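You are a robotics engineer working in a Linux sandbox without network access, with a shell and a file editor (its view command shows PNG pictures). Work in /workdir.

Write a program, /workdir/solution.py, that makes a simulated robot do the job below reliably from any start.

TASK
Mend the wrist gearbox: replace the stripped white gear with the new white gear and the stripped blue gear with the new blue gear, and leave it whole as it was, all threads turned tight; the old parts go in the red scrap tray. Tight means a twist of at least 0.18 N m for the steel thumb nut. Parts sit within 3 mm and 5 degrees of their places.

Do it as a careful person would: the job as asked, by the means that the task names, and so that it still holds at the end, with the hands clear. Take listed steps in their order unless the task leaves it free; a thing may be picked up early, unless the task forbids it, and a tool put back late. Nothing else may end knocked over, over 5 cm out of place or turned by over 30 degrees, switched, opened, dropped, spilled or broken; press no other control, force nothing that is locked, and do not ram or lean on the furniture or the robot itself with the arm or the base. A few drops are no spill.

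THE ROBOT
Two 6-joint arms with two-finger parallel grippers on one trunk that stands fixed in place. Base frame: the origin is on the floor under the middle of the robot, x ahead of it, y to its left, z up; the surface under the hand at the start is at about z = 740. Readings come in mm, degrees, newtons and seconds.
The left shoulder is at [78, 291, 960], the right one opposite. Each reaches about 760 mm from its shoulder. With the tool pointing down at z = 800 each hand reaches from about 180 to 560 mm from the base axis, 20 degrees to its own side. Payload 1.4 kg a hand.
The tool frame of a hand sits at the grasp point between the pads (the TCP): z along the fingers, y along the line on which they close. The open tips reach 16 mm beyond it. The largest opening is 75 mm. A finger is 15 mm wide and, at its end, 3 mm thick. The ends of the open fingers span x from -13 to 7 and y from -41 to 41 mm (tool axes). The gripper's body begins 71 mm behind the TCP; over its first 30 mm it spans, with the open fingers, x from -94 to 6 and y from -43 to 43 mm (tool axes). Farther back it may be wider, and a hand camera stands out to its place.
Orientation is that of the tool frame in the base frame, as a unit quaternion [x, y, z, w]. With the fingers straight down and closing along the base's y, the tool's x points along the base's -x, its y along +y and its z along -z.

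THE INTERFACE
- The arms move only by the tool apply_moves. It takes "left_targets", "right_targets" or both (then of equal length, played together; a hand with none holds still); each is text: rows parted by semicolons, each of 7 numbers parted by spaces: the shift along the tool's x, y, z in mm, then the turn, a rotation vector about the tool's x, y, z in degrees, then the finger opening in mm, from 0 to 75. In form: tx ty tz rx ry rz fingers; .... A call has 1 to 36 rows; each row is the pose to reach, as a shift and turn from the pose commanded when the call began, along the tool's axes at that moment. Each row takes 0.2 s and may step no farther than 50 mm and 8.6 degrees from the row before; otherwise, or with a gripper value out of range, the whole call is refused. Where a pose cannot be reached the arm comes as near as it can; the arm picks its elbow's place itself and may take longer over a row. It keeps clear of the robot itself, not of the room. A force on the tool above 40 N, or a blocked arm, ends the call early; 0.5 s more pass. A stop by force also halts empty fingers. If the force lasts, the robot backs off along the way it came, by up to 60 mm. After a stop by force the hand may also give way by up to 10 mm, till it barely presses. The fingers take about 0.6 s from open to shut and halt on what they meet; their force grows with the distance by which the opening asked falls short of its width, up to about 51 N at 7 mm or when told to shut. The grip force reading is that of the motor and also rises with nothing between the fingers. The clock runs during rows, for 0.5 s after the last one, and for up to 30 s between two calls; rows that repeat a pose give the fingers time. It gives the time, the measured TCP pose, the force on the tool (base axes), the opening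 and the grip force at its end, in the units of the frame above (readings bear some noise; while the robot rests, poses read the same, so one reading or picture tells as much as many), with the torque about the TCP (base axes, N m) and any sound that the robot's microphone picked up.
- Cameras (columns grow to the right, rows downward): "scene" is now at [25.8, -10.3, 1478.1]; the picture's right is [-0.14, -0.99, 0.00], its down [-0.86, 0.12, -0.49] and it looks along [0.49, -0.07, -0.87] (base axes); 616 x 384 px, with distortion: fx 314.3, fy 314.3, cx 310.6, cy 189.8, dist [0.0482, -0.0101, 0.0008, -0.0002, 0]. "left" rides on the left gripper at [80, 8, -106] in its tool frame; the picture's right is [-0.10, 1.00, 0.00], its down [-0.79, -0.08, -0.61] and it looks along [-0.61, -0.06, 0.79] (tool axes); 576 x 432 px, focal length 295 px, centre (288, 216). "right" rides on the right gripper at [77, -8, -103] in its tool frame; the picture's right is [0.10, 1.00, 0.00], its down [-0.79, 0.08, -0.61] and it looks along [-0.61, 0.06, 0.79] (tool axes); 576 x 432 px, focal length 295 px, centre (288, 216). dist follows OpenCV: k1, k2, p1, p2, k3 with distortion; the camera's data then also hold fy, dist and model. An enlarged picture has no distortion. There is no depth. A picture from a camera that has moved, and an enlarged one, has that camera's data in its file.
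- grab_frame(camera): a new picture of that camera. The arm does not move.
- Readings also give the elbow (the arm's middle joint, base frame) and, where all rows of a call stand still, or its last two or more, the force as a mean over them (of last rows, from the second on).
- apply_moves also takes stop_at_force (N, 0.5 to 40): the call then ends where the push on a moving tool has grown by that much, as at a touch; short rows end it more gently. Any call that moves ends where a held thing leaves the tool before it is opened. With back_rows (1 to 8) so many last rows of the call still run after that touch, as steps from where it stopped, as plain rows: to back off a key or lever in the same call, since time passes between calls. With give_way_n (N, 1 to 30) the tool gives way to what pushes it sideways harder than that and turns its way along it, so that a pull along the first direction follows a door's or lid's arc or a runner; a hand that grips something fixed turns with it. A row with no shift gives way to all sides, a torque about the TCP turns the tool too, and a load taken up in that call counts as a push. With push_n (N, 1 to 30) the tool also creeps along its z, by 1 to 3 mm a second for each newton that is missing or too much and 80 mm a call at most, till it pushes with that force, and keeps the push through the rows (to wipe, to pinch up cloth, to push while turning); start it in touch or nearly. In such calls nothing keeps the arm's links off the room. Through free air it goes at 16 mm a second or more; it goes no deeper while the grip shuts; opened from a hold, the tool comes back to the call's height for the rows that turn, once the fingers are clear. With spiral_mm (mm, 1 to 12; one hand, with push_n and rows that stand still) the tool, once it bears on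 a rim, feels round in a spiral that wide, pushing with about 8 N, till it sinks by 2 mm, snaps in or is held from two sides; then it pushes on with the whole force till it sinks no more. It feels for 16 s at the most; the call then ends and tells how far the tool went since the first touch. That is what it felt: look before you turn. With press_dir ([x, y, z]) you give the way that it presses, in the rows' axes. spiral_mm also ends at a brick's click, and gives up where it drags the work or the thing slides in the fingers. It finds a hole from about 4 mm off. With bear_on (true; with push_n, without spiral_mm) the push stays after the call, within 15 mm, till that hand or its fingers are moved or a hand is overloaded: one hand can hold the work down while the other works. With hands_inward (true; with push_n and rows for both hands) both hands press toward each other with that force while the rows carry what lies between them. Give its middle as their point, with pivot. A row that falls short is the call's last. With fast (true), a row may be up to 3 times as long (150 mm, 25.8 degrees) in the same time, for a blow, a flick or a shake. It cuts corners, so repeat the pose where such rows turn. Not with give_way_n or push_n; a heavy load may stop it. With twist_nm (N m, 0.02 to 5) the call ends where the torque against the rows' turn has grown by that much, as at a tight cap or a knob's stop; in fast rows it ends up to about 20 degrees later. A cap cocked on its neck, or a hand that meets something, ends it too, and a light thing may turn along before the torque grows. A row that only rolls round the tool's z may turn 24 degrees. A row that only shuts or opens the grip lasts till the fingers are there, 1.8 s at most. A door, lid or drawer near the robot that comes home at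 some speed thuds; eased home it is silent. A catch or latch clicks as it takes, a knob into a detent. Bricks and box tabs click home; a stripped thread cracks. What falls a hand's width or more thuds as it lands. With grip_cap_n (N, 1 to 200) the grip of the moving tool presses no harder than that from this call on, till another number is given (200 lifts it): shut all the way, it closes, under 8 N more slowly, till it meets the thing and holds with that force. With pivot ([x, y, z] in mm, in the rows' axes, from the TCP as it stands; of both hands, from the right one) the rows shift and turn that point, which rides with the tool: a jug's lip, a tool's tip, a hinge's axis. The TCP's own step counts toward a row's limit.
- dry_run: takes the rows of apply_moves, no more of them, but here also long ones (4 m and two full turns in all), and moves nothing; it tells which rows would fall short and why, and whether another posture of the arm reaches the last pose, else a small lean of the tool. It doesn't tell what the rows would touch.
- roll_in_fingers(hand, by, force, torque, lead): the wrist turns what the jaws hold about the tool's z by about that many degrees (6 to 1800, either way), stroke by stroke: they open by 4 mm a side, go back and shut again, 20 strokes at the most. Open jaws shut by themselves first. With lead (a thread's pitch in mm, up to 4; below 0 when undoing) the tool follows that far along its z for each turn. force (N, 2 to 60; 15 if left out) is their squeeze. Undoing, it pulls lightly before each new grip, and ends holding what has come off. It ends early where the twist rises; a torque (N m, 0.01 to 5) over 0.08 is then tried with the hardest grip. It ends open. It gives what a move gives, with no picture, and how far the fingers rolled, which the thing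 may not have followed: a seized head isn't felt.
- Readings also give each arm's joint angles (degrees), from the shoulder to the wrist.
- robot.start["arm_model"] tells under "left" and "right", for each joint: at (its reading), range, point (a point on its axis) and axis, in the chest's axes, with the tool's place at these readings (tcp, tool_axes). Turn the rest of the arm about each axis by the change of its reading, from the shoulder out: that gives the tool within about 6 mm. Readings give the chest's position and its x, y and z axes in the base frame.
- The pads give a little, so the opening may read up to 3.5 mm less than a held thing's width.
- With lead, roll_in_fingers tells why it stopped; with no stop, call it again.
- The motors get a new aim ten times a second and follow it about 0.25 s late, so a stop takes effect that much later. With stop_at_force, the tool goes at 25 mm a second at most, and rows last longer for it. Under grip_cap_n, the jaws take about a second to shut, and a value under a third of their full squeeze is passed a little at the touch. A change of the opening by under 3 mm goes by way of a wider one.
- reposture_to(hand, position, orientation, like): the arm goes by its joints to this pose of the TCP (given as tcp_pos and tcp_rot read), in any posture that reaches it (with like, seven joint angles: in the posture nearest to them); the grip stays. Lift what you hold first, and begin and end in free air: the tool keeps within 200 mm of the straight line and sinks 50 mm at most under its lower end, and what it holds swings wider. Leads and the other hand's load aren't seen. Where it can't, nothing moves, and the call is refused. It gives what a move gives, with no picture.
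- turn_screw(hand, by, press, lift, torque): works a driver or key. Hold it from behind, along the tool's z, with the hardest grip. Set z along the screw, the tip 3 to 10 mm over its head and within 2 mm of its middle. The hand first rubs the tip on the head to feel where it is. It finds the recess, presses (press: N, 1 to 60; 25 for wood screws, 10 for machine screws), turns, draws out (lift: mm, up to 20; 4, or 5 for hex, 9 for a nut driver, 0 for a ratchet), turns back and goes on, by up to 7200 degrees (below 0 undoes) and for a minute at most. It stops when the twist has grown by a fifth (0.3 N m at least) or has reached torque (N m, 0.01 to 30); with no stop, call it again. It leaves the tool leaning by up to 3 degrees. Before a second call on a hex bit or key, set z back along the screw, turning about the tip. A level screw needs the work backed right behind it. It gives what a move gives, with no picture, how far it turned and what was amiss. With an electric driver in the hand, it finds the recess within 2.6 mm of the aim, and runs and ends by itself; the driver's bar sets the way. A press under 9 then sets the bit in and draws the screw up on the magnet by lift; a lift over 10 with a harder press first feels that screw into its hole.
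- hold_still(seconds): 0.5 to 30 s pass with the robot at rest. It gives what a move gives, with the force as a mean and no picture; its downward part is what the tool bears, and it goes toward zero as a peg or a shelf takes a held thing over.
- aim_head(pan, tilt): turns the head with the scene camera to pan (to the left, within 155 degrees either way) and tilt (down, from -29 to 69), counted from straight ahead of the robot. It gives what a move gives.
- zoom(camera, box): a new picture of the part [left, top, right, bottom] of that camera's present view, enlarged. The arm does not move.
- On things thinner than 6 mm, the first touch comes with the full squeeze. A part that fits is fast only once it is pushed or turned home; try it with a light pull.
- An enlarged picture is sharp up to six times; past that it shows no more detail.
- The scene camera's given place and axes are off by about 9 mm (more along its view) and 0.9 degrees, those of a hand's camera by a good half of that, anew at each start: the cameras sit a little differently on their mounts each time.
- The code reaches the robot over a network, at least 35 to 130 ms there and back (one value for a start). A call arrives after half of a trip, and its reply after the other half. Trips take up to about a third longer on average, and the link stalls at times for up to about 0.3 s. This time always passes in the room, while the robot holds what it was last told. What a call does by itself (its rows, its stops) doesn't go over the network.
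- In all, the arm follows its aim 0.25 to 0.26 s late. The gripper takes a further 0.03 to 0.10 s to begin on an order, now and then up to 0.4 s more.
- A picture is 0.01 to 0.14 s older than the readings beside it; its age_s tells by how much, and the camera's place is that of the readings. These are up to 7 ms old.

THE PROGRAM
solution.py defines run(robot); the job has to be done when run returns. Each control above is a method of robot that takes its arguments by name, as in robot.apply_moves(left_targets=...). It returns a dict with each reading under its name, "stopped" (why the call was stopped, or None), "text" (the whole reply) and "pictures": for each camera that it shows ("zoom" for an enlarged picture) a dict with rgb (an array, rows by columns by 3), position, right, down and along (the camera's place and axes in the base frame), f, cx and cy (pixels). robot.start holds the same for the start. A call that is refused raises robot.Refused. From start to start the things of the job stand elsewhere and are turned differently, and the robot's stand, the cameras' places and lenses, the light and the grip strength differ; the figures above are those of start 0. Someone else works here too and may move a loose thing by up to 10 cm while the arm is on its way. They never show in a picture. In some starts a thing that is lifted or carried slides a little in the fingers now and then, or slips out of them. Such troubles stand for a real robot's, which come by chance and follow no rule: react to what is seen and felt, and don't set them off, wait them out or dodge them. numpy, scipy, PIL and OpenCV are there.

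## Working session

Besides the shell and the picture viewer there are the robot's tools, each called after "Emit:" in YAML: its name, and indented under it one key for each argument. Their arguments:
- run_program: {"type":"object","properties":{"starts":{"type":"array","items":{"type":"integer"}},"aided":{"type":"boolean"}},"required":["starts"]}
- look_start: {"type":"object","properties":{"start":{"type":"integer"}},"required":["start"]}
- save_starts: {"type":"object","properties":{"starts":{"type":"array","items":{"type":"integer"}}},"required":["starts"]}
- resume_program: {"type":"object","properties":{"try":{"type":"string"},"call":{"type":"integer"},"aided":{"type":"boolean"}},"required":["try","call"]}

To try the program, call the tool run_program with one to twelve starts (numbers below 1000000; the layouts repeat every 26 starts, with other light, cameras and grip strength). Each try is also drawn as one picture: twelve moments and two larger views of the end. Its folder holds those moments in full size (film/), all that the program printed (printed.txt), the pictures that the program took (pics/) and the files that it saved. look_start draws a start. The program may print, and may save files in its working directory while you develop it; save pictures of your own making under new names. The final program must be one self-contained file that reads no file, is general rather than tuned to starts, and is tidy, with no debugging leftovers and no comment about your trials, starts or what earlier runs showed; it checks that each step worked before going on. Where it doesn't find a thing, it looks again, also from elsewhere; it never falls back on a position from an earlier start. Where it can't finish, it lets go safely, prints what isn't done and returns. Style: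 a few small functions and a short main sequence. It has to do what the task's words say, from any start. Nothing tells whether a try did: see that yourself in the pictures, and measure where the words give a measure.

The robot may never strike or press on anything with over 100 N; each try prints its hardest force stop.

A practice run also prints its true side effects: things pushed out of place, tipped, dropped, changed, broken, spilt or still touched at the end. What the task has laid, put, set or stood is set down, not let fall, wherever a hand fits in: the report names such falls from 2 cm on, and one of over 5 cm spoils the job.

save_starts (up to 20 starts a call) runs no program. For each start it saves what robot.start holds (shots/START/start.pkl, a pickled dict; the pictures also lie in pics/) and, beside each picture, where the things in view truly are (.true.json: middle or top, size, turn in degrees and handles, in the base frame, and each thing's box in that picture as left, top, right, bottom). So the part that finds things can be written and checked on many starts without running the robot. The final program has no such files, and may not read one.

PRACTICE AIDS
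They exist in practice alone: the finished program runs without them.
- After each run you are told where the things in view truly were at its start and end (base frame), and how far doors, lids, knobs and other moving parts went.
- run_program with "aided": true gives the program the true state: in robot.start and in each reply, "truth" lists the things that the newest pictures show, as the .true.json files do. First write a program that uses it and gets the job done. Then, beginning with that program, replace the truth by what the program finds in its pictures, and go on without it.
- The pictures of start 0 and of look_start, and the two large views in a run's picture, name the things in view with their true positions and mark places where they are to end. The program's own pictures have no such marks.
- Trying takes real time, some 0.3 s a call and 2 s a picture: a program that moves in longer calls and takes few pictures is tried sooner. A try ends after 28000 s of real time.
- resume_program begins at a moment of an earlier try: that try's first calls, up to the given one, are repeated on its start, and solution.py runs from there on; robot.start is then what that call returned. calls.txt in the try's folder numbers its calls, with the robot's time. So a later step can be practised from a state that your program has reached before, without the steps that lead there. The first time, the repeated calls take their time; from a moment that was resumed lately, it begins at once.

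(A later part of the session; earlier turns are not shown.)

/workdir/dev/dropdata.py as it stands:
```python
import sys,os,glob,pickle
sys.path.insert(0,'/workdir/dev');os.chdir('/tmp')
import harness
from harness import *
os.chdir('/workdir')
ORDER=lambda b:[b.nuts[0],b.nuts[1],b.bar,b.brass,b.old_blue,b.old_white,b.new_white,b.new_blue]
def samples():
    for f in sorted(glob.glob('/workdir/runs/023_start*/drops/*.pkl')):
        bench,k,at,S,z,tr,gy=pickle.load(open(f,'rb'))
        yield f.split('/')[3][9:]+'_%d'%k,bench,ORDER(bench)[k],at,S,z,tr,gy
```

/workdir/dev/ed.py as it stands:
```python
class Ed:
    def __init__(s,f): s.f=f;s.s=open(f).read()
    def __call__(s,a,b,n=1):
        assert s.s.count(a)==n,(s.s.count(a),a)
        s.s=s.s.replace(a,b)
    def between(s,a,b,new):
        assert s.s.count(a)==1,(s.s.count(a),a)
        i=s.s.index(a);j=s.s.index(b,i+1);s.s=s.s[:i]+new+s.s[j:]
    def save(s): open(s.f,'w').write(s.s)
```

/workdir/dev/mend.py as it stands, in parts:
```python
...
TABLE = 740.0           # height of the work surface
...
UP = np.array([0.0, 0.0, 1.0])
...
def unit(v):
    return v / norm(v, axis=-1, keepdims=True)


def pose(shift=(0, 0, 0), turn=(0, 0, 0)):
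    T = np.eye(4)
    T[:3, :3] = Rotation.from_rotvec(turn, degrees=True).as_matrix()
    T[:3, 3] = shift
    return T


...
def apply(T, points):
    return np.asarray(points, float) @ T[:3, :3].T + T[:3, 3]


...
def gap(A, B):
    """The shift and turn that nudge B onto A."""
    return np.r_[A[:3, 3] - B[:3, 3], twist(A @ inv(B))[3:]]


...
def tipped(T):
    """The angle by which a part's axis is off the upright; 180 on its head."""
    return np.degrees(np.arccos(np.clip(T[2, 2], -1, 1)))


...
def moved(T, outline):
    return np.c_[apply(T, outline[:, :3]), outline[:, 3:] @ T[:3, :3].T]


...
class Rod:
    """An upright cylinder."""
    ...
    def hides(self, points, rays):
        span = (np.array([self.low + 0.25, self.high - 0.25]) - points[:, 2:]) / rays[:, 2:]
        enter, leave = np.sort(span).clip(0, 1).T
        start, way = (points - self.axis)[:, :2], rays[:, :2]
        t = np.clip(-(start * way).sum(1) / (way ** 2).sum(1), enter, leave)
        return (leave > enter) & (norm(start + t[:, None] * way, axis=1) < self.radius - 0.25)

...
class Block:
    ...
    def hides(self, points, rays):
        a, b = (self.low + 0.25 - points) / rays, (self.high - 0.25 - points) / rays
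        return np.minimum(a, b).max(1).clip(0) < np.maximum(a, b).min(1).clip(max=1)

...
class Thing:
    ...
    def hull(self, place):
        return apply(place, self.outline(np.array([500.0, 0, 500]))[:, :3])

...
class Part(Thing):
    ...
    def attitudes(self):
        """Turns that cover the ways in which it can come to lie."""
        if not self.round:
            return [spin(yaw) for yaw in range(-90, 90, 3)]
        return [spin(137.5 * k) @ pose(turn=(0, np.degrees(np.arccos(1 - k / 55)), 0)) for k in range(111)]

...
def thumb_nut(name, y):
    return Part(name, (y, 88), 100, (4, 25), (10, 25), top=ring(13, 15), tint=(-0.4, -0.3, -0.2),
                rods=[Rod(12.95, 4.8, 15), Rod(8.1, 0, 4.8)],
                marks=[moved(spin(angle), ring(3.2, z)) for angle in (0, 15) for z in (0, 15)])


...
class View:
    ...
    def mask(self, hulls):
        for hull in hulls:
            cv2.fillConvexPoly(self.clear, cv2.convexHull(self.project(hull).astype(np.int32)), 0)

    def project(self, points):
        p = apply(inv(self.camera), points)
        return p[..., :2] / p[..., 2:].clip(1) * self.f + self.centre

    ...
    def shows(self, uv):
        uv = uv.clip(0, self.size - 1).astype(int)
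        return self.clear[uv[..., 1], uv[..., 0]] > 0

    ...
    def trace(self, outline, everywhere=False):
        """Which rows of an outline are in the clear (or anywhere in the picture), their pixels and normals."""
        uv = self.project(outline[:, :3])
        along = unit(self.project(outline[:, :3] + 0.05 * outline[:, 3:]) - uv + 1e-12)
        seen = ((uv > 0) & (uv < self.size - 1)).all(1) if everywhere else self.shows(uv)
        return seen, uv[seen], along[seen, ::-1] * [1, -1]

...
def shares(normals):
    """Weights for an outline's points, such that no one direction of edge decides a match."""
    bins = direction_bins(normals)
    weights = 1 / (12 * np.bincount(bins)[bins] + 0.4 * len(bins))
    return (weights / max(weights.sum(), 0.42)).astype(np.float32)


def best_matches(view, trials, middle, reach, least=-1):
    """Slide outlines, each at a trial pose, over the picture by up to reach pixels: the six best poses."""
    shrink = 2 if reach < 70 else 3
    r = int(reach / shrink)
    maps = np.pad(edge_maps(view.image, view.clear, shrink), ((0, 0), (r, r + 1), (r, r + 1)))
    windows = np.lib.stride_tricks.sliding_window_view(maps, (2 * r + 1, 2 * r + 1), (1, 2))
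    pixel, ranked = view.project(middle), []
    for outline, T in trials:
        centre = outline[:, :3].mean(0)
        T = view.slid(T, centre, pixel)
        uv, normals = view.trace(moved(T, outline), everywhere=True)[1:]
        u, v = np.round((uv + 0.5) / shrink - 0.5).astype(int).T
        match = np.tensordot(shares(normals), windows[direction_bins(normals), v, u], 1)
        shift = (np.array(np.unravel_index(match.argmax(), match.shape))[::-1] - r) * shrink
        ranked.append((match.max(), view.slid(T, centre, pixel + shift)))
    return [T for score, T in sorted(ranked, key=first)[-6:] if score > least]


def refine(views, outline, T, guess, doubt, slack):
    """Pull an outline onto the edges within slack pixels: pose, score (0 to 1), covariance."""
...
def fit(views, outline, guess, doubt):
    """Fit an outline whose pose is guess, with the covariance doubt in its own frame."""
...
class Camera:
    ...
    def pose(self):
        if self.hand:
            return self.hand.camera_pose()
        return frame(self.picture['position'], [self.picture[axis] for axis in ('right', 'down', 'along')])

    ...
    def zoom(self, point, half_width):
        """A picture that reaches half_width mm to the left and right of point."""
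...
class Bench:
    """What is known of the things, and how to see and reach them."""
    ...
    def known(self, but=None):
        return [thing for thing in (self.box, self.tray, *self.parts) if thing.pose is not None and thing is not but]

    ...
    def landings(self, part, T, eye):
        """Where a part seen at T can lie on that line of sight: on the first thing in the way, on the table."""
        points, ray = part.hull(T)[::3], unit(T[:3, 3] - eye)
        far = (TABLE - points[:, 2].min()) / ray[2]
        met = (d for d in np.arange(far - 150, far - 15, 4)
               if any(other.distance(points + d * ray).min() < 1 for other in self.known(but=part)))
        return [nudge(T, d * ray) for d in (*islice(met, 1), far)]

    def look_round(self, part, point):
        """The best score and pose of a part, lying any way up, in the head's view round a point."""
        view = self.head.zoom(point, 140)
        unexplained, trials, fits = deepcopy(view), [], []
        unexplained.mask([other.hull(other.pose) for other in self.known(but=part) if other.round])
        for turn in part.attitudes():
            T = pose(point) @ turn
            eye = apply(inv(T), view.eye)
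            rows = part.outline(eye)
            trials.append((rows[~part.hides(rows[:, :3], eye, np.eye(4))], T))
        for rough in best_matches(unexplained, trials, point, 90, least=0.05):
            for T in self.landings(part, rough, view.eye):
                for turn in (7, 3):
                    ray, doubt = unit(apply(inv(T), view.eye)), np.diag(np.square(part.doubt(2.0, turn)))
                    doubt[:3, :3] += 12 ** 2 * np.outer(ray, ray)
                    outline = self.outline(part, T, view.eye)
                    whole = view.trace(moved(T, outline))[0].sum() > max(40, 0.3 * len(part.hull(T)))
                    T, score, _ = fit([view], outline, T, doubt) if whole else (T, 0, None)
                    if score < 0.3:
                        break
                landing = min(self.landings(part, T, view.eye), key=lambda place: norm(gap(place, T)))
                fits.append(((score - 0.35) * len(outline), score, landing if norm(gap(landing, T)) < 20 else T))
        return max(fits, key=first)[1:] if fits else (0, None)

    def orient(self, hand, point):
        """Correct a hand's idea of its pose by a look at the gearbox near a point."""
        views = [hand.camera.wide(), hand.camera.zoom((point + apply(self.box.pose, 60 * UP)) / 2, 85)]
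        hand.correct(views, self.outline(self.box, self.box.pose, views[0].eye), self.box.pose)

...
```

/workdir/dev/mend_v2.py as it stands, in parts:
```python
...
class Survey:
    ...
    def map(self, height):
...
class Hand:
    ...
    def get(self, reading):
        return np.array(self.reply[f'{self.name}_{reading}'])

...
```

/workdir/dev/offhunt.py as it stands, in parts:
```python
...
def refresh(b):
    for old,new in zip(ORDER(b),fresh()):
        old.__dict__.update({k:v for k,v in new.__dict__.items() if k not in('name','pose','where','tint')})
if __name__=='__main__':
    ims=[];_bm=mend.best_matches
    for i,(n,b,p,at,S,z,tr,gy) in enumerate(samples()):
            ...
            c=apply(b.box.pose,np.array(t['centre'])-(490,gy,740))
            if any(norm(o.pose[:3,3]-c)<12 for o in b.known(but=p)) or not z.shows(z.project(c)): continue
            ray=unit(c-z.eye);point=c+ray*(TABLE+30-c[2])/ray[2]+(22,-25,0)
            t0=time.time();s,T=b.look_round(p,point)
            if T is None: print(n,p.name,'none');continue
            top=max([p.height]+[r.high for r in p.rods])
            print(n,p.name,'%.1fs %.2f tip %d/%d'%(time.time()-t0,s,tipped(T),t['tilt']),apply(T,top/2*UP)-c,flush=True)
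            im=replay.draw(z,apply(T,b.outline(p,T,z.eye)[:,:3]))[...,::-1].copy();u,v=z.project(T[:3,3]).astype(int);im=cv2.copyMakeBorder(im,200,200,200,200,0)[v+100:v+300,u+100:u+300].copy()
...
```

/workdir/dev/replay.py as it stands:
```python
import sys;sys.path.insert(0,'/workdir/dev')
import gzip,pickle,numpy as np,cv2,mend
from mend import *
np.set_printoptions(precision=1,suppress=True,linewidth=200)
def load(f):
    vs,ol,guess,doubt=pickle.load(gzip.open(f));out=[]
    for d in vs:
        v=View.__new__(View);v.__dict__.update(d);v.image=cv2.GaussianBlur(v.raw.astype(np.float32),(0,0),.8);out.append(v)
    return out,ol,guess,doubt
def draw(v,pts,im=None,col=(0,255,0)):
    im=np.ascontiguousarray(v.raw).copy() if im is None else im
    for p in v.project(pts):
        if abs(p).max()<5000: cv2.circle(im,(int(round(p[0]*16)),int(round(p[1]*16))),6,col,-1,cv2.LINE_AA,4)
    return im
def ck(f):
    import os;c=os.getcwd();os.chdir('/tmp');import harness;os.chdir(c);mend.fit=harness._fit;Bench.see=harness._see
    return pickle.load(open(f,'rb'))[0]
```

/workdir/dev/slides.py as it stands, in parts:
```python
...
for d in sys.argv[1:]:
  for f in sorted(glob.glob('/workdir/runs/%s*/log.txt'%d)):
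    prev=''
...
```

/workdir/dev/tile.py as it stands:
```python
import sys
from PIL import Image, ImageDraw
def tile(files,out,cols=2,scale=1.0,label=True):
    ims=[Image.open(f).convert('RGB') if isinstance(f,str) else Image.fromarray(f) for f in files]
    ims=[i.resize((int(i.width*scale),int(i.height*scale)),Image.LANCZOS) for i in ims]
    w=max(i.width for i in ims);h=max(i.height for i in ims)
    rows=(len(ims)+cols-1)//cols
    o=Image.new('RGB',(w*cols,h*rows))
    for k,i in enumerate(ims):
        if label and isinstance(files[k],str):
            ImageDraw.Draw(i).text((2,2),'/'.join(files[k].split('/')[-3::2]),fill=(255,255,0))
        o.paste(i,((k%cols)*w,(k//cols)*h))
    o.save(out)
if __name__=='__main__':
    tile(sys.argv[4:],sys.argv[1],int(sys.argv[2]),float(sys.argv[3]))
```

View /tmp/a.png

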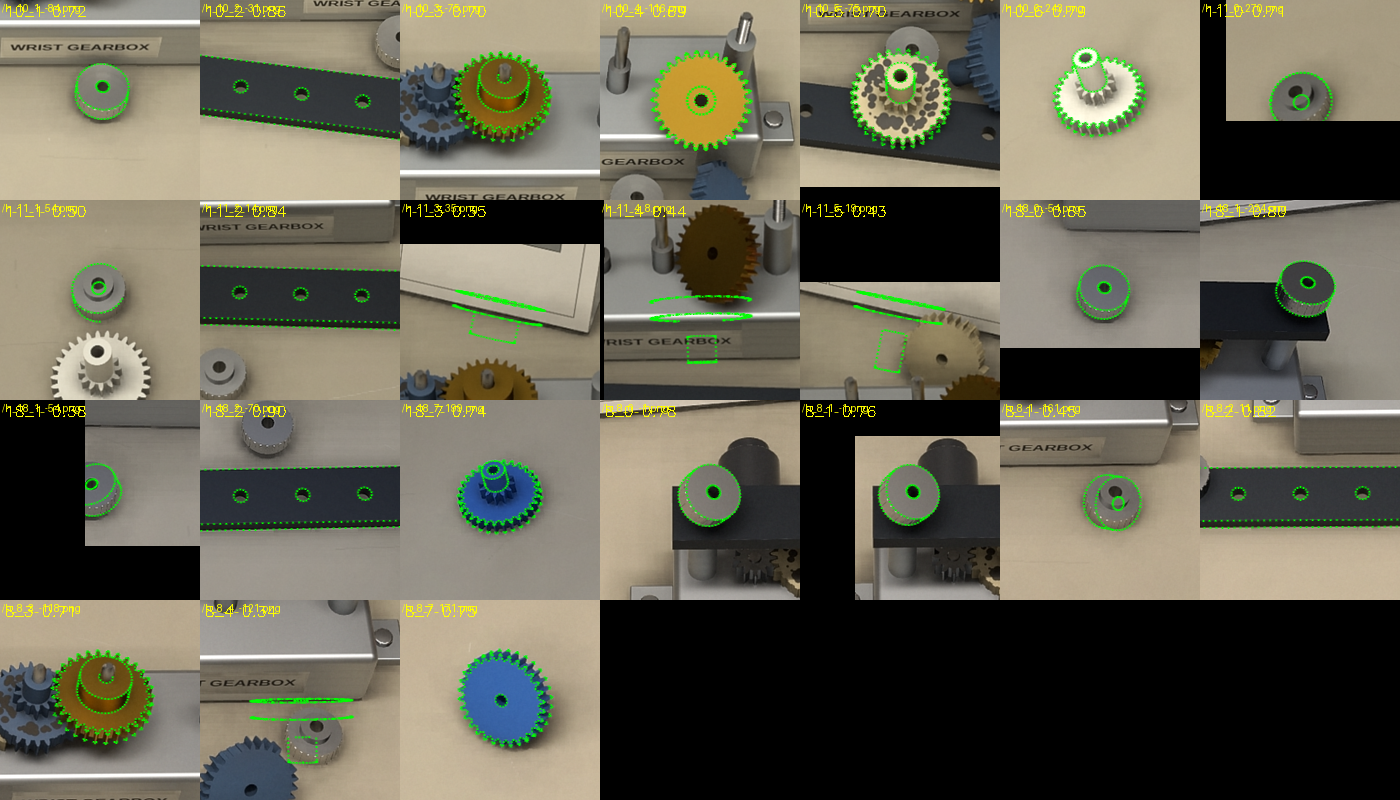

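```bash
cd /workdir && PYTHONPATH=dev python3 - <<'EOF'
from ed import Ed
rep=Ed('dev/mend.py')
rep.between('    def look_round(self','    def orient(self','''    def fit_lying(self, view, part, T):
        """From a rough pose of a fallen part: how much of the view it explains, its score and its pose."""
        for turn in (7, 3):
            ray, doubt = unit(apply(inv(T), view.eye)), np.diag(np.square(part.doubt(2.0, turn)))
            doubt[:3, :3] += 12 ** 2 * np.outer(ray, ray)
            outline = self.outline(part, T, view.eye)
            if view.trace(moved(T, outline))[0].sum() < 0.25 * len(part.hull(T)):
                return -np.inf, 0, T
            T, score, _ = fit([view], outline, T, doubt)
            if score < 0.3:
                break
        landing = min(self.landings(part, T, view.eye), key=lambda place: norm(gap(place, T)))
        return (score - 0.4) * len(outline), score, landing if norm(gap(landing, T)) < 20 else T

    def look_round(self, part, point):
        """The best fit of a part round a point, be it seen from its top, its side or its underside."""
        view = self.head.zoom(point, 140)
        unexplained, aspects = deepcopy(view), {}
        unexplained.mask([other.hull(other.pose) for other in self.known(but=part) if other.round])
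        for turn in part.attitudes():
            T = pose(point) @ turn
            eye = apply(inv(T), view.eye)
            rows = part.outline(eye)
            aspects.setdefault(np.digitize(unit(eye)[2], (-0.35, 0.35)), []).append(
                (rows[~part.hides(rows[:, :3], eye, np.eye(4))], T))
        rough = [T for trials in aspects.values() for T in best_matches(unexplained, trials, point, 90, 0.05)[:4]]
        return max((self.fit_lying(view, part, place) for T in rough for place in self.landings(part, T, view.eye)),
                   key=first, default=(-np.inf, 0, None))

''')
rep("    return [T for score, T in sorted(ranked, key=first)[-6:] if score > least]","    return [T for score, T in sorted(ranked, key=first, reverse=True)[:6] if score > least]")
rep.save()
rep=Ed('dev/offhunt.py')
rep("s,T=b.look_round(p,point)","L.clear();_,s,T=b.look_round(p,point)")
rep("apply(T,top/2*UP)-c,flush","apply(T,top/2*UP)-c,' '.join('%d:%.2f/%d'%(max(-999,e),s,tipped(T)) for e,s,T in sorted(L,key=first)[::-1][:6]),len(L),flush")
rep("    ims=[];_bm=mend.best_matches","    L=[];_fl=Bench.fit_lying;Bench.fit_lying=lambda *a:L.append(_fl(*a)) or L[-1]")
rep("not z.shows(z.project(c))","not z.shows(z.project(c)+[[0,25],[0,-25],[25,0],[-25,0]]).all()")
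rep.save()
EOF
rm -f /tmp/h_*.png; export OMP_NUM_THREADS=1; python3 dev/offhunt.py 0 > /tmp/o0 2>&1 & python3 dev/offhunt.py 1 > /tmp/o1 2>&1; wait; sort /tmp/o0 /tmp/o1; python3 dev/tile.py /tmp/a.png 7 1 /tmp/h_*.png
```

```text
10_1 right thumb nut 8.9s 0.72 tip 0/0 [-0.3  0.5  0.6] 36:0.72/0 35:0.72/1 33:0.70/0 23:0.61/8 4:0.43/166 -8:0.34/41 17
10_2 bearing bar 2.4s 0.86 tip 1/0 [-0.3  0.1  0.5] 136:0.86/1 136:0.86/1 136:0.86/1 136:0.86/1 4
10_3 brass gear 7.9s 0.70 tip 0/0 [-0.2  0.6  0.1] 97:0.70/0 97:0.70/0 -25:0.30/143 -28:0.22/121 -34:0.29/98 -36:0.26/109 24
10_4 stripped blue gear 9.5s 0.84 tip 146/129 [39.8  2.9 40.3] 120:0.84/146 120:0.83/147 98:0.69/33 47:0.58/129 46:0.57/129 -19:0.34/98 15
10_5 stripped white gear 13.0s 0.84 tip 146/11 [ 58.6 -37.7  26.9] 123:0.84/146 93:0.70/10 89:0.69/10 46:0.59/136 30:0.51/155 2:0.41/147 14
10_6 new white gear 13.2s 0.79 tip 0/0 [-1.6  1.8  0.1] 113:0.79/0 108:0.77/0 37:0.55/103 -1:0.39/20 -3:0.38/164 -6:0.37/106 12
11_1 right thumb nut 11.6s 0.50 tip 1/180 [-0.8 -0.7  0.7] 8:0.50/1 6:0.45/162 6:0.48/0 0:0.41/18 -1:0.39/39 -1:0.38/22 14
11_2 bearing bar 1.7s 0.84 tip 0/0 [0.6 0.2 0.6] 132:0.84/0 132:0.84/0 132:0.84/0 129:0.83/0 4
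11_3 brass gear 6.1s 0.74 tip 1/0 [ 5.4  0.5 -8.2] 101:0.74/1 -14:0.29/93 -14:0.35/127 -18:0.32/156 -34:0.27/94 -36:0.21/68 22
11_4 stripped blue gear 11.4s 0.59 tip 125/125 [ 1.   0.3 -0.2] 47:0.59/125 6:0.44/115 0:0.40/134 -3:0.39/117 -9:0.37/112 -14:0.35/117 16
11_5 stripped white gear 7.1s 0.43 tip 126/119 [ 17.3  33.8 -15.9] 8:0.43/126 -9:0.33/82 -21:0.24/97 -21:0.24/135 -23:0.22/105 -23:0.22/77 23
18_0 left thumb nut 11.2s 0.65 tip 4/0 [ 0.2 -0.2  1.1] 28:0.65/4 27:0.64/6 22:0.60/10 18:0.57/25 5:0.45/121 -3:0.38/169 14
18_1 right thumb nut 14.3s 0.80 tip 0/0 [-5.6  1.4  5.6] 45:0.80/0 45:0.80/0 17:0.55/40 16:0.56/8 11:0.46/141 4:0.43/179 24
18_2 bearing bar 2.3s 0.90 tip 1/0 [-0.6 -0.2  2.3] 155:0.90/1 155:0.90/1 155:0.90/1 154:0.89/1 4
18_7 new blue gear 12.4s 0.74 tip 0/0 [ 2.4  0.4 -0.2] 97:0.74/0 19:0.48/168 12:0.44/15 3:0.41/120 0:0.40/109 -1:0.39/26 12
8_0 left thumb nut 8.0s 0.77 tip 27/25 [-0.9 -0.1  0.9] 41:0.77/27 34:0.71/25 12:0.54/35 7:0.51/30 -2:0.38/47 -9:0.32/150 24
8_1 right thumb nut 10.0s 0.76 tip 27/25 [-0.8 -0.   0.6] 41:0.76/27 34:0.71/24 8:0.49/36 7:0.49/29 -3:0.37/46 -5:0.36/67 24
8_1 right thumb nut 13.5s 0.49 tip 176/180 [-1.8  0.   1.3] 15:0.49/176 14:0.49/176 13:0.48/176 8:0.45/172 -3:0.37/24 -3:0.37/27 15
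8_2 bearing bar 2.2s 0.82 tip 1/0 [-0.8  0.5  0.7] 125:0.82/1 125:0.82/1 122:0.81/1 121:0.80/1 4
8_3 brass gear 8.5s 0.71 tip 0/0 [-0.5 -0.3 -0.2] 99:0.71/0 97:0.71/0 92:0.71/0 -8:0.37/152 -19:0.26/82 -21:0.33/34 24
8_4 stripped blue gear 13.3s 0.56 tip 124/125 [-0.4  0.7  0. ] 40:0.56/124 39:0.56/124 0:0.40/152 -8:0.37/149 -17:0.25/60 -19:0.34/121 17
8_7 new blue gear 10.1s 0.75 tip 129/130 [-1.   1.3  0.2] 86:0.75/129 86:0.75/129 63:0.61/50 62:0.61/50 61:0.61/50 42:0.57/139 12
```

View /tmp/a.png

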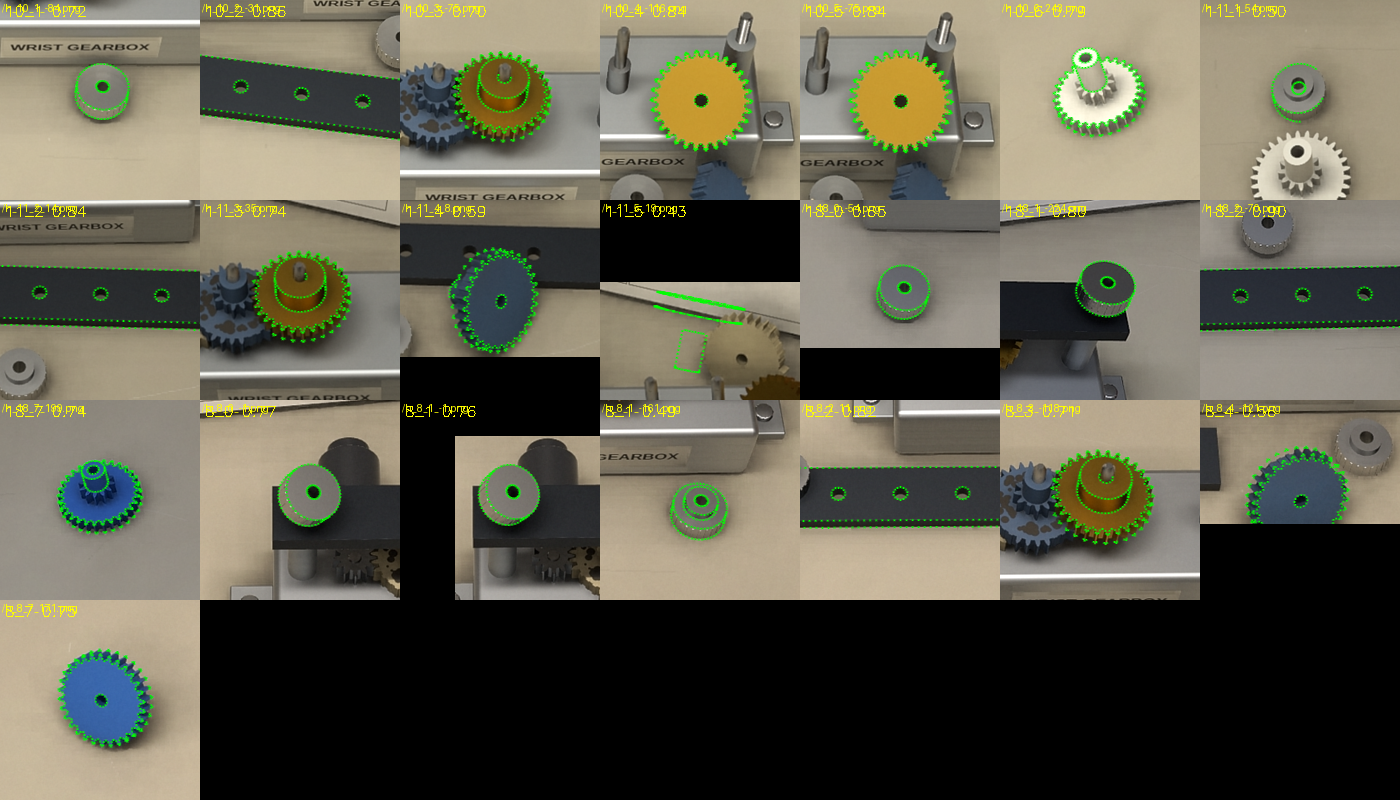

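```bash
cd /workdir && cat > /tmp/v.py <<'EOF'
import sys;sys.path.insert(0,'/workdir/dev')
from offhunt import *
ims=[]
for n,b,p,at,S,z,tr,gy in samples():
    if n not in('11_1','8_1','11_2','8_4','18_2'): continue
    refresh(b);p=b.nuts[1]
    for t in tr:
        if t['name']!='steel thumb nut' or t['tilt'] <60: continue
        c=apply(b.box.pose,np.array(t['centre'])-(490,gy,740))
        if not z.shows(z.project(c)): continue
        T=pose(c,(180,0,0))@pose(-7.5*UP);ol=b.outline(p,T,z.eye)
        T,s,_=mend.fit([z],ol,T,[2,2,2,1,1,3.6]);print(n,t,s)
        u,v=z.project(c).astype(int);im=cv2.resize(cv2.copyMakeBorder(z.raw,50,50,50,50,0)[v+10:v+90,u+10:u+90,::-1],None,fx=4,fy=4,interpolation=cv2.INTER_CUBIC);im2=im.copy()
        for q in (z.project(apply(T,ol[:,:3]))-(u-40,v-40)+.5)*4-.5: cv2.circle(im2,(int(q[0]),int(q[1])),1,(0,255,0),-1)
        ims.append(np.vstack([im,im2]))
cv2.imwrite('/tmp/a.png',np.hstack(ims))
EOF
python3 /tmp/v.py
```

```text
11_1 {'name': 'steel thumb nut', 'centre': [380.0, 39.0, 747.0], 'size': [26.0, 26.0, 15.0], 'yaw': 59.0, 'tilt': 180, 'foot_top_z': [740.0, 755.0]} 0.5072014826567262
11_2 {'name': 'steel thumb nut', 'centre': [380.0, 39.0, 747.0], 'size': [26.0, 26.0, 15.0], 'yaw': 59.0, 'tilt': 180, 'foot_top_z': [740.0, 755.0]} 0.50189510100303
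18_2 {'name': 'steel thumb nut', 'centre': [335.0, -162.0, 753.0], 'size': [26.0, 26.0, 15.0], 'yaw': 141.0, 'tilt': 90, 'foot_top_z': [737.0, 769.0]} 0.2737679646729314
8_1 {'name': 'steel thumb nut', 'centre': [436.0, -174.0, 747.0], 'size': [26.0, 26.0, 15.0], 'yaw': 145.0, 'tilt': 180, 'foot_top_z': [740.0, 755.0]} 0.4748626872993487
8_4 {'name': 'steel thumb nut', 'centre': [437.0, -173.0, 747.0], 'size': [26.0, 26.0, 15.0], 'yaw': 144.0, 'tilt': 180, 'foot_top_z': [740.0, 755.0]} 0.43492551882852015
```

View /tmp/a.png

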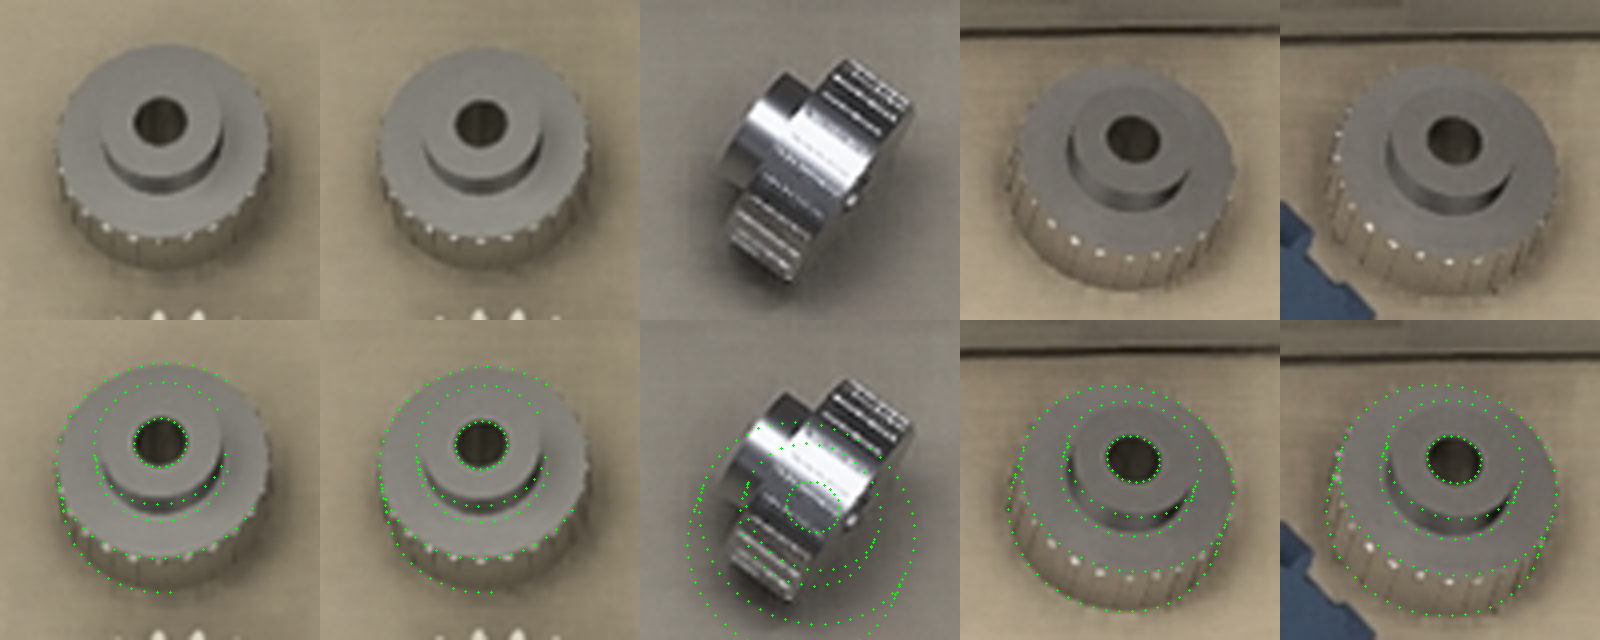

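```bash
cd /workdir && cat > /tmp/v.py <<'EOF'
import sys;sys.path.insert(0,'/workdir/dev')
from offhunt import *
S_=[x for x in samples() if x[0] in('11_1','8_1','8_4')]
for r in (7.2,7.4,7.6):
  for h in (4.6,5,5.4):
    for R in (12.7,12.95):
        sc=[]
        for n,b,p,at,S,z,tr,gy in S_:
            p=thumb_nut('',0);p.rods=p.solids=[Rod(R,h,15),Rod(r,0,h)];b.parts=[]
            t=[t for t in tr if t['name']=='steel thumb nut' and t['tilt']>170 and abs(t['centre'][1])<200][0]
            c=apply(b.box.pose,np.array(t['centre'])-(490,gy,740))
            T=pose(c,(180,0,0))@pose(-7.5*UP);ol=b.outline(p,T,z.eye)
            sc.append(mend.fit([z],ol,T,[2,2,2,1,1,3.6])[1])
        print(r,h,R,np.round(np.array(sc)*100))
EOF
OMP_NUM_THREADS=1 python3 /tmp/v.py
```

```text
7.2 4.6 12.7 [59. 53. 59.]
7.2 4.6 12.95 [62. 57. 64.]
7.2 5 12.7 [60. 52. 60.]
7.2 5 12.95 [64. 57. 67.]
7.2 5.4 12.7 [59. 50. 61.]
7.2 5.4 12.95 [64. 56. 68.]
7.4 4.6 12.7 [57. 55. 57.]
7.4 4.6 12.95 [60. 60. 63.]
7.4 5 12.7 [57. 54. 57.]
7.4 5 12.95 [62. 60. 65.]
7.4 5.4 12.7 [56. 51. 57.]
7.4 5.4 12.95 [62. 57. 66.]
7.6 4.6 12.7 [53. 54. 54.]
7.6 4.6 12.95 [56. 60. 60.]
7.6 5 12.7 [53. 52. 54.]
7.6 5 12.95 [58. 58. 62.]
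7.6 5.4 12.7 [52. 48. 54.]
7.6 5.4 12.95 [58. 55. 61.]
```

```bash
cd /workdir && cat > dev/regress.py <<'EOF'
import sys,glob,re,time;sys.path.insert(0,'/workdir/dev')
from replay import *
import mend_v2 as old
for d in sys.argv[1:]:
    kinds={}
    for l in open(d+'/log.txt'):
        w=l.split()
        if len(w)>4 and w[2] in('see','orient','mount'): kinds[int(w[0])]=re.sub(r' \d.*','',' '.join(w[2:8])).replace('left','hand').replace('right','hand').replace('stripped ','').replace('new ','')
    for f in sorted(glob.glob(d+'/ov/*.pkl.gz')):
        n=int(f[-11:-7]);vs,ol,g,db=load(f)
        A,a,_=old.fit(vs,ol,g,db);B,b,_=mend.fit(vs,ol,g,db);e=gap(A,B)
        print('%s|%s|%d|%.2f|%.2f|%.1f|%.1f'%(kinds.get(n,'?'),d[-7:],n,a,b,norm(e[:3]),norm(e[3:5])),flush=True)
EOF
export OMP_NUM_THREADS=1; python3 dev/regress.py runs/022_start{57,3,17} > /tmp/r0 & python3 dev/regress.py runs/022_start{6,68,19,1} > /tmp/r1; wait; cat > /tmp/s.py <<'EOF'
import numpy as np,collections
D=collections.defaultdict(list)
for f in('/tmp/r0','/tmp/r1'):
    for l in open(f):
        k,d,n,*v=l.strip().split('|');v=list(map(float,v));D[k].append(v)
        if v[2]>1.5 or v[3]>1.5 or v[1]<.45: print(l.strip())
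for k in sorted(D):
    a=np.array(D[k]);print('%-34s %3d old %.2f %.2f new %.2f %.2f'%(k,len(a),a[:,0].min(),np.median(a[:,0]),a[:,1].min(),np.median(a[:,1])))
EOF
python3 /tmp/s.py
```

```text
see scene gearbox|start57|9|0.30|0.17|2.3|1.0
see scene gearbox|start57|10|0.29|0.20|0.0|0.0
see scene red scrap tray|_start3|10|0.77|0.40|0.0|0.0
orient hand|_start3|22|0.68|0.71|4.8|2.7
see scene red scrap tray|start17|10|0.83|0.31|0.0|0.0
see hand red scrap tray|start17|203|0.78|0.57|3.1|0.4
see hand blue gear|start17|273|0.17|0.17|1.7|2.8
see hand blue gear|start17|274|0.17|0.16|3.6|6.8
see hand blue gear|start17|279|0.17|0.18|1.7|0.7
see hand blue gear|start17|280|0.18|0.19|0.0|0.1
see hand blue gear|start17|285|0.17|0.16|1.7|1.4
see hand blue gear|start17|286|0.18|0.19|1.2|8.7
see hand blue gear|start17|291|0.17|0.17|0.3|1.7
see hand blue gear|start17|292|0.17|0.18|5.4|17.9
see hand blue gear|start17|297|0.17|0.17|0.0|0.0
see hand blue gear|start17|298|0.17|0.18|0.0|0.0
see hand blue gear|start17|303|0.19|0.18|1.7|2.5
see hand blue gear|start17|304|0.19|0.23|20.8|13.2
see hand blue gear|start17|309|0.13|0.14|1.5|1.4
see hand blue gear|start17|310|0.16|0.18|11.6|14.2
see scene red scrap tray|_start6|10|0.83|0.40|4.8|1.8
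orient hand|_start6|17|0.50|0.60|13.6|3.7
see scene gearbox|start68|9|0.29|0.17|0.1|0.0
see scene gearbox|start68|10|0.29|0.16|0.1|0.0
see scene red scrap tray|start68|12|0.81|0.43|0.0|0.0
see hand red scrap tray|start68|206|0.78|0.45|3.4|0.4
see scene gearbox|start19|9|0.30|0.21|3.3|0.8
see scene red scrap tray|start19|11|0.81|0.30|0.0|0.0
orient hand|start19|36|0.70|0.69|3.3|1.9
see scene brass gear|start19|167|0.44|0.43|0.0|0.0
see scene gearbox|_start1|9|0.26|0.17|1.9|0.3
see scene red scrap tray|_start1|11|0.81|0.32|2.3|0.3
see hand red scrap tray|_start1|206|0.78|0.56|3.3|0.5
see hand blue gear|_start1|248|0.12|0.12|0.6|1.0
see hand bearing bar|_start1|324|0.74|0.61|1.8|0.4
mount hand                          15 old 0.71 0.79 new 0.68 0.76
orient hand                        124 old 0.50 0.70 new 0.54 0.68
see hand bearing bar                29 old 0.74 0.86 new 0.59 0.82
see hand blue gear                  44 old 0.12 0.67 new 0.12 0.66
see hand brass gear                 27 old 0.61 0.69 new 0.60 0.67
see hand hand thumb nut             58 old 0.47 0.70 new 0.46 0.70
see hand red scrap tray             12 old 0.78 0.83 new 0.45 0.46
see hand white gear                 33 old 0.55 0.71 new 0.54 0.70
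see scene blue gear                  9 old 0.60 0.69 new 0.60 0.69
see scene brass gear                 1 old 0.44 0.44 new 0.43 0.43
see scene gearbox                   13 old 0.26 0.69 new 0.16 0.69
see scene red scrap tray             7 old 0.77 0.81 new 0.30 0.40
see scene white gear                 7 old 0.63 0.75 new 0.63 0.75
```

```bash
cd /workdir && PYTHONPATH=dev python3 - <<'EOF'
from ed import Ed
rep=Ed('dev/mend.py')
rep("    return (weights / max(weights.sum(), 0.42)).astype(np.float32)","    return (weights / weights.sum()).astype(np.float32)")
rep("rods=[Rod(12.95, 4.8, 15), Rod(8.1, 0, 4.8)]","rods=[Rod(13, 5, 15), Rod(7.3, 0, 5)]")
rep("""        landing = min(self.landings(part, T, view.eye), key=lambda place: norm(gap(place, T)))
""","""        if tipped(T) > 20:      # what was there before the part fell is not the part
            score -= max(0, refine(self.survey.views, outline, T, T, np.eye(6) * 0.1, 1.5)[1] - 0.25)
        landing = min(self.landings(part, T, view.eye), key=lambda place: norm(gap(place, T)))
""")
rep("unexplained.mask([other.hull(other.pose) for other in self.known(but=part) if other.round])","unexplained.mask([other.hull(other.pose) for other in self.known(but=part) if other in self.parts])")
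rep.save()
rep=Ed('dev/offhunt.py')
rep("        for t in tr:\n","""        if n in('10_0','18_3','8_5','11_1'):
            for dx,dy in ((0,0),(60,70),(60,-70),(-40,0)):
                L.clear();_,s,T=b.look_round(p,at*[1,1,0]+(dx,dy,TABLE+30));print(n,'FALSE?',p.name,' '.join('%d:%.2f/%d'%(max(-999,e),s,tipped(T)) for e,s,T in sorted(L,key=first)[::-1][:4]),T[:3,3] if s else '')
        if n=='18_2': p=b.nuts[1];name='steel thumb nut'
        for t in tr:
""")
rep.save()
EOF
rm -f /tmp/h_*.png; export OMP_NUM_THREADS=1; python3 dev/offhunt.py 0 > /tmp/o0 2>&1 & python3 dev/offhunt.py 1 > /tmp/o1 2>&1; wait; sort /tmp/o0 /tmp/o1; python3 dev/tile.py /tmp/a.png 8 1 /tmp/h_*.png
```

```text
10_0 FALSE? left thumb nut -15:0.28/60 -24:0.25/116 -32:0.12/32 -32:0.14/58 [432.2  39.7 748.8]
10_0 FALSE? left thumb nut -1:0.38/16 -2:0.38/6 -4:0.34/10 -8:0.32/7 [484.1  68.9 742.1]
10_0 FALSE? left thumb nut -24:0.20/92 -24:0.23/119 -31:0.13/33 -32:0.23/59 [450.8 -46.5 753.4]
10_0 FALSE? left thumb nut -8:0.25/34 -16:0.21/149 -16:0.27/57 -18:0.31/58 [467.2  53.5 744.1]
10_1 right thumb nut 10.9s 0.72 tip 0/0 [-0.3  0.5  0.6] 36:0.72/0 35:0.71/0 34:0.70/0 25:0.63/7 5:0.43/165 5:0.43/166 15
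10_2 bearing bar 2.3s 0.89 tip 1/0 [-0.3  0.1  0.5] 148:0.89/1 148:0.89/1 148:0.89/1 148:0.89/1 4
10_3 brass gear 10.3s 0.70 tip 0/0 [-0.2  0.6  0.1] 97:0.70/0 97:0.70/0 71:0.78/124 -25:0.27/101 -25:0.30/143 -27:0.33/98 24
10_4 stripped blue gear 7.7s 0.84 tip 146/129 [39.8  2.9 40.3] 120:0.84/146 120:0.83/147 98:0.69/33 47:0.58/129 46:0.57/129 34:0.50/61 15
10_5 stripped white gear 14.8s 0.84 tip 146/11 [ 58.6 -37.7  26.9] 123:0.84/146 93:0.70/10 89:0.69/10 46:0.59/136 30:0.51/155 24:0.47/64 14
10_6 new white gear 14.3s 0.79 tip 0/0 [-1.6  1.8  0.1] 113:0.79/0 108:0.77/0 10:0.44/103 -20:0.32/164 -31:0.29/20 -32:0.28/106 12
11_1 FALSE? right thumb nut -6:0.36/58 -8:0.33/33 -10:0.31/30 -19:0.23/35 [455.9 133.  797.3]
11_1 FALSE? right thumb nut 0:0.40/68 -8:0.35/108 -10:0.31/51 -11:0.33/98 [318.4  41.7 750.2]
11_1 FALSE? right thumb nut 0:0.41/3 -4:0.35/4 -7:0.34/9 -8:0.30/11 [474.  -43.2 740.4]
11_1 FALSE? right thumb nut 7:0.50/59 0:0.40/19 -1:0.38/39 -5:0.36/60 [443.   11.4 748.7]
11_1 right thumb nut 14.0s 0.48 tip 1/180 [-0.9 -0.8  0.7] 6:0.48/1 6:0.48/0 6:0.48/1 6:0.47/0 3:0.44/20 -2:0.37/23 15
11_2 bearing bar 2.1s 0.88 tip 0/0 [0.6 0.2 0.7] 144:0.88/0 144:0.88/0 144:0.88/0 144:0.88/0 4
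11_3 brass gear 9.1s 0.74 tip 1/0 [ 5.4  0.5 -8.2] 101:0.74/1 15:0.44/124 -15:0.28/97 -27:0.29/156 -30:0.32/92 -34:0.27/94 21
11_4 stripped blue gear 10.3s 0.59 tip 125/125 [ 1.   0.3 -0.2] 47:0.59/125 0:0.40/134 0:0.40/63 -9:0.35/119 -28:0.29/147 -33:0.30/90 15
11_5 stripped white gear 11.0s 0.43 tip 56/119 [ 13.8 -32.2  14.8] 12:0.43/56 -10:0.34/53 -18:0.34/53 -21:0.24/97 -21:0.35/124 -21:0.24/135 22
18_0 left thumb nut 11.5s 0.66 tip 4/0 [ 0.2 -0.2  1. ] 30:0.66/4 28:0.65/5 23:0.60/9 18:0.56/25 -2:0.38/171 -3:0.37/42 14
18_1 right thumb nut 19.0s 0.57 tip 38/0 [-3.4 -0.1  4.5] 19:0.57/38 18:0.48/126 16:0.55/41 10:0.47/178 10:0.46/142 7:0.43/53 22
18_2 right thumb nut 12.5s 0.68 tip 3/0 [ 0.7 -0.3  0.9] 32:0.68/3 28:0.64/5 23:0.61/5 18:0.57/9 1:0.41/41 0:0.40/174 13
18_2 right thumb nut 14.5s 0.40 tip 75/90 [ 45.1 -15.7   0.2] 0:0.40/75 0:0.40/89 -1:0.39/25 -1:0.39/33 -1:0.39/65 -3:0.37/29 12
18_3 FALSE? brass gear 33:0.50/121 29:0.48/121 -3:0.39/121 -9:0.38/121 [ 455.4 -151.4  799. ]
18_3 FALSE? brass gear 35:0.48/121 11:0.43/58 4:0.41/120 0:0.40/121 [ 445.2 -134.9  816.2]
18_3 FALSE? brass gear 6:0.42/121 -32:0.32/65 -36:0.29/65 -999:0.00/120 [ 455.6 -157.5  798.9]
18_3 FALSE? brass gear 7:0.43/121 -6:0.38/120 -18:0.27/90 -18:0.26/145 [476.8 -46.1 763.9]
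18_7 new blue gear 15.2s 0.74 tip 0/0 [ 2.4  0.4 -0.2] 97:0.74/0 19:0.48/168 12:0.44/15 3:0.41/120 0:0.40/109 -1:0.39/26 12
8_0 left thumb nut 6.8s 0.27 tip 52/25 [112.9 -17.1 -91.2] -18:0.27/52 -21:0.26/142 -26:0.20/109 -30:0.14/60 -35:0.07/33 -38:0.05/35 24
8_1 right thumb nut 13.1s 0.60 tip 177/180 [-1.2  0.4  1. ] 33:0.60/177 32:0.60/177 31:0.59/178 30:0.59/178 3:0.45/117 -1:0.39/58 16
8_1 right thumb nut 6.1s 0.29 tip 114/25 [ 20.5 -23.2  -0. ] -17:0.29/114 -19:0.30/69 -23:0.19/63 -34:0.10/58 -35:0.17/142 -36:0.06/34 24
8_2 bearing bar 2.5s 0.87 tip 1/0 [-0.8  0.5  0.6] 139:0.87/1 139:0.86/1 139:0.86/1 139:0.86/1 4
8_3 brass gear 10.7s 0.71 tip 0/0 [-0.5 -0.3 -0.2] 99:0.71/0 97:0.71/0 92:0.71/0 0:0.40/82 -8:0.37/152 -18:0.31/87 24
8_4 stripped blue gear 15.2s 0.56 tip 124/125 [-0.4  0.7  0. ] 40:0.56/124 39:0.56/124 30:0.48/119 25:0.47/121 0:0.40/152 -8:0.37/149 17
8_5 FALSE? stripped white gear -13:0.36/67 -20:0.34/67 -37:0.30/112 -38:0.30/112 [ 440.7 -278.4  803.5]
8_5 FALSE? stripped white gear -18:0.26/27 -20:0.26/129 -21:0.27/103 -22:0.25/116 [ 475.6 -174.5  750.8]
8_5 FALSE? stripped white gear -20:0.24/90 -20:0.23/74 -43:0.24/74 -55:0.23/86 [ 524.4 -124.6  763.3]
8_5 FALSE? stripped white gear -3:0.39/60 -18:0.30/88 -19:0.25/28 -20:0.27/128 [ 444.7 -180.5  760.2]
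8_7 new blue gear 14.0s 0.75 tip 129/130 [-1.   1.3  0.2] 86:0.75/129 86:0.75/129 63:0.61/50 62:0.61/50 61:0.61/50 42:0.57/139 12
```

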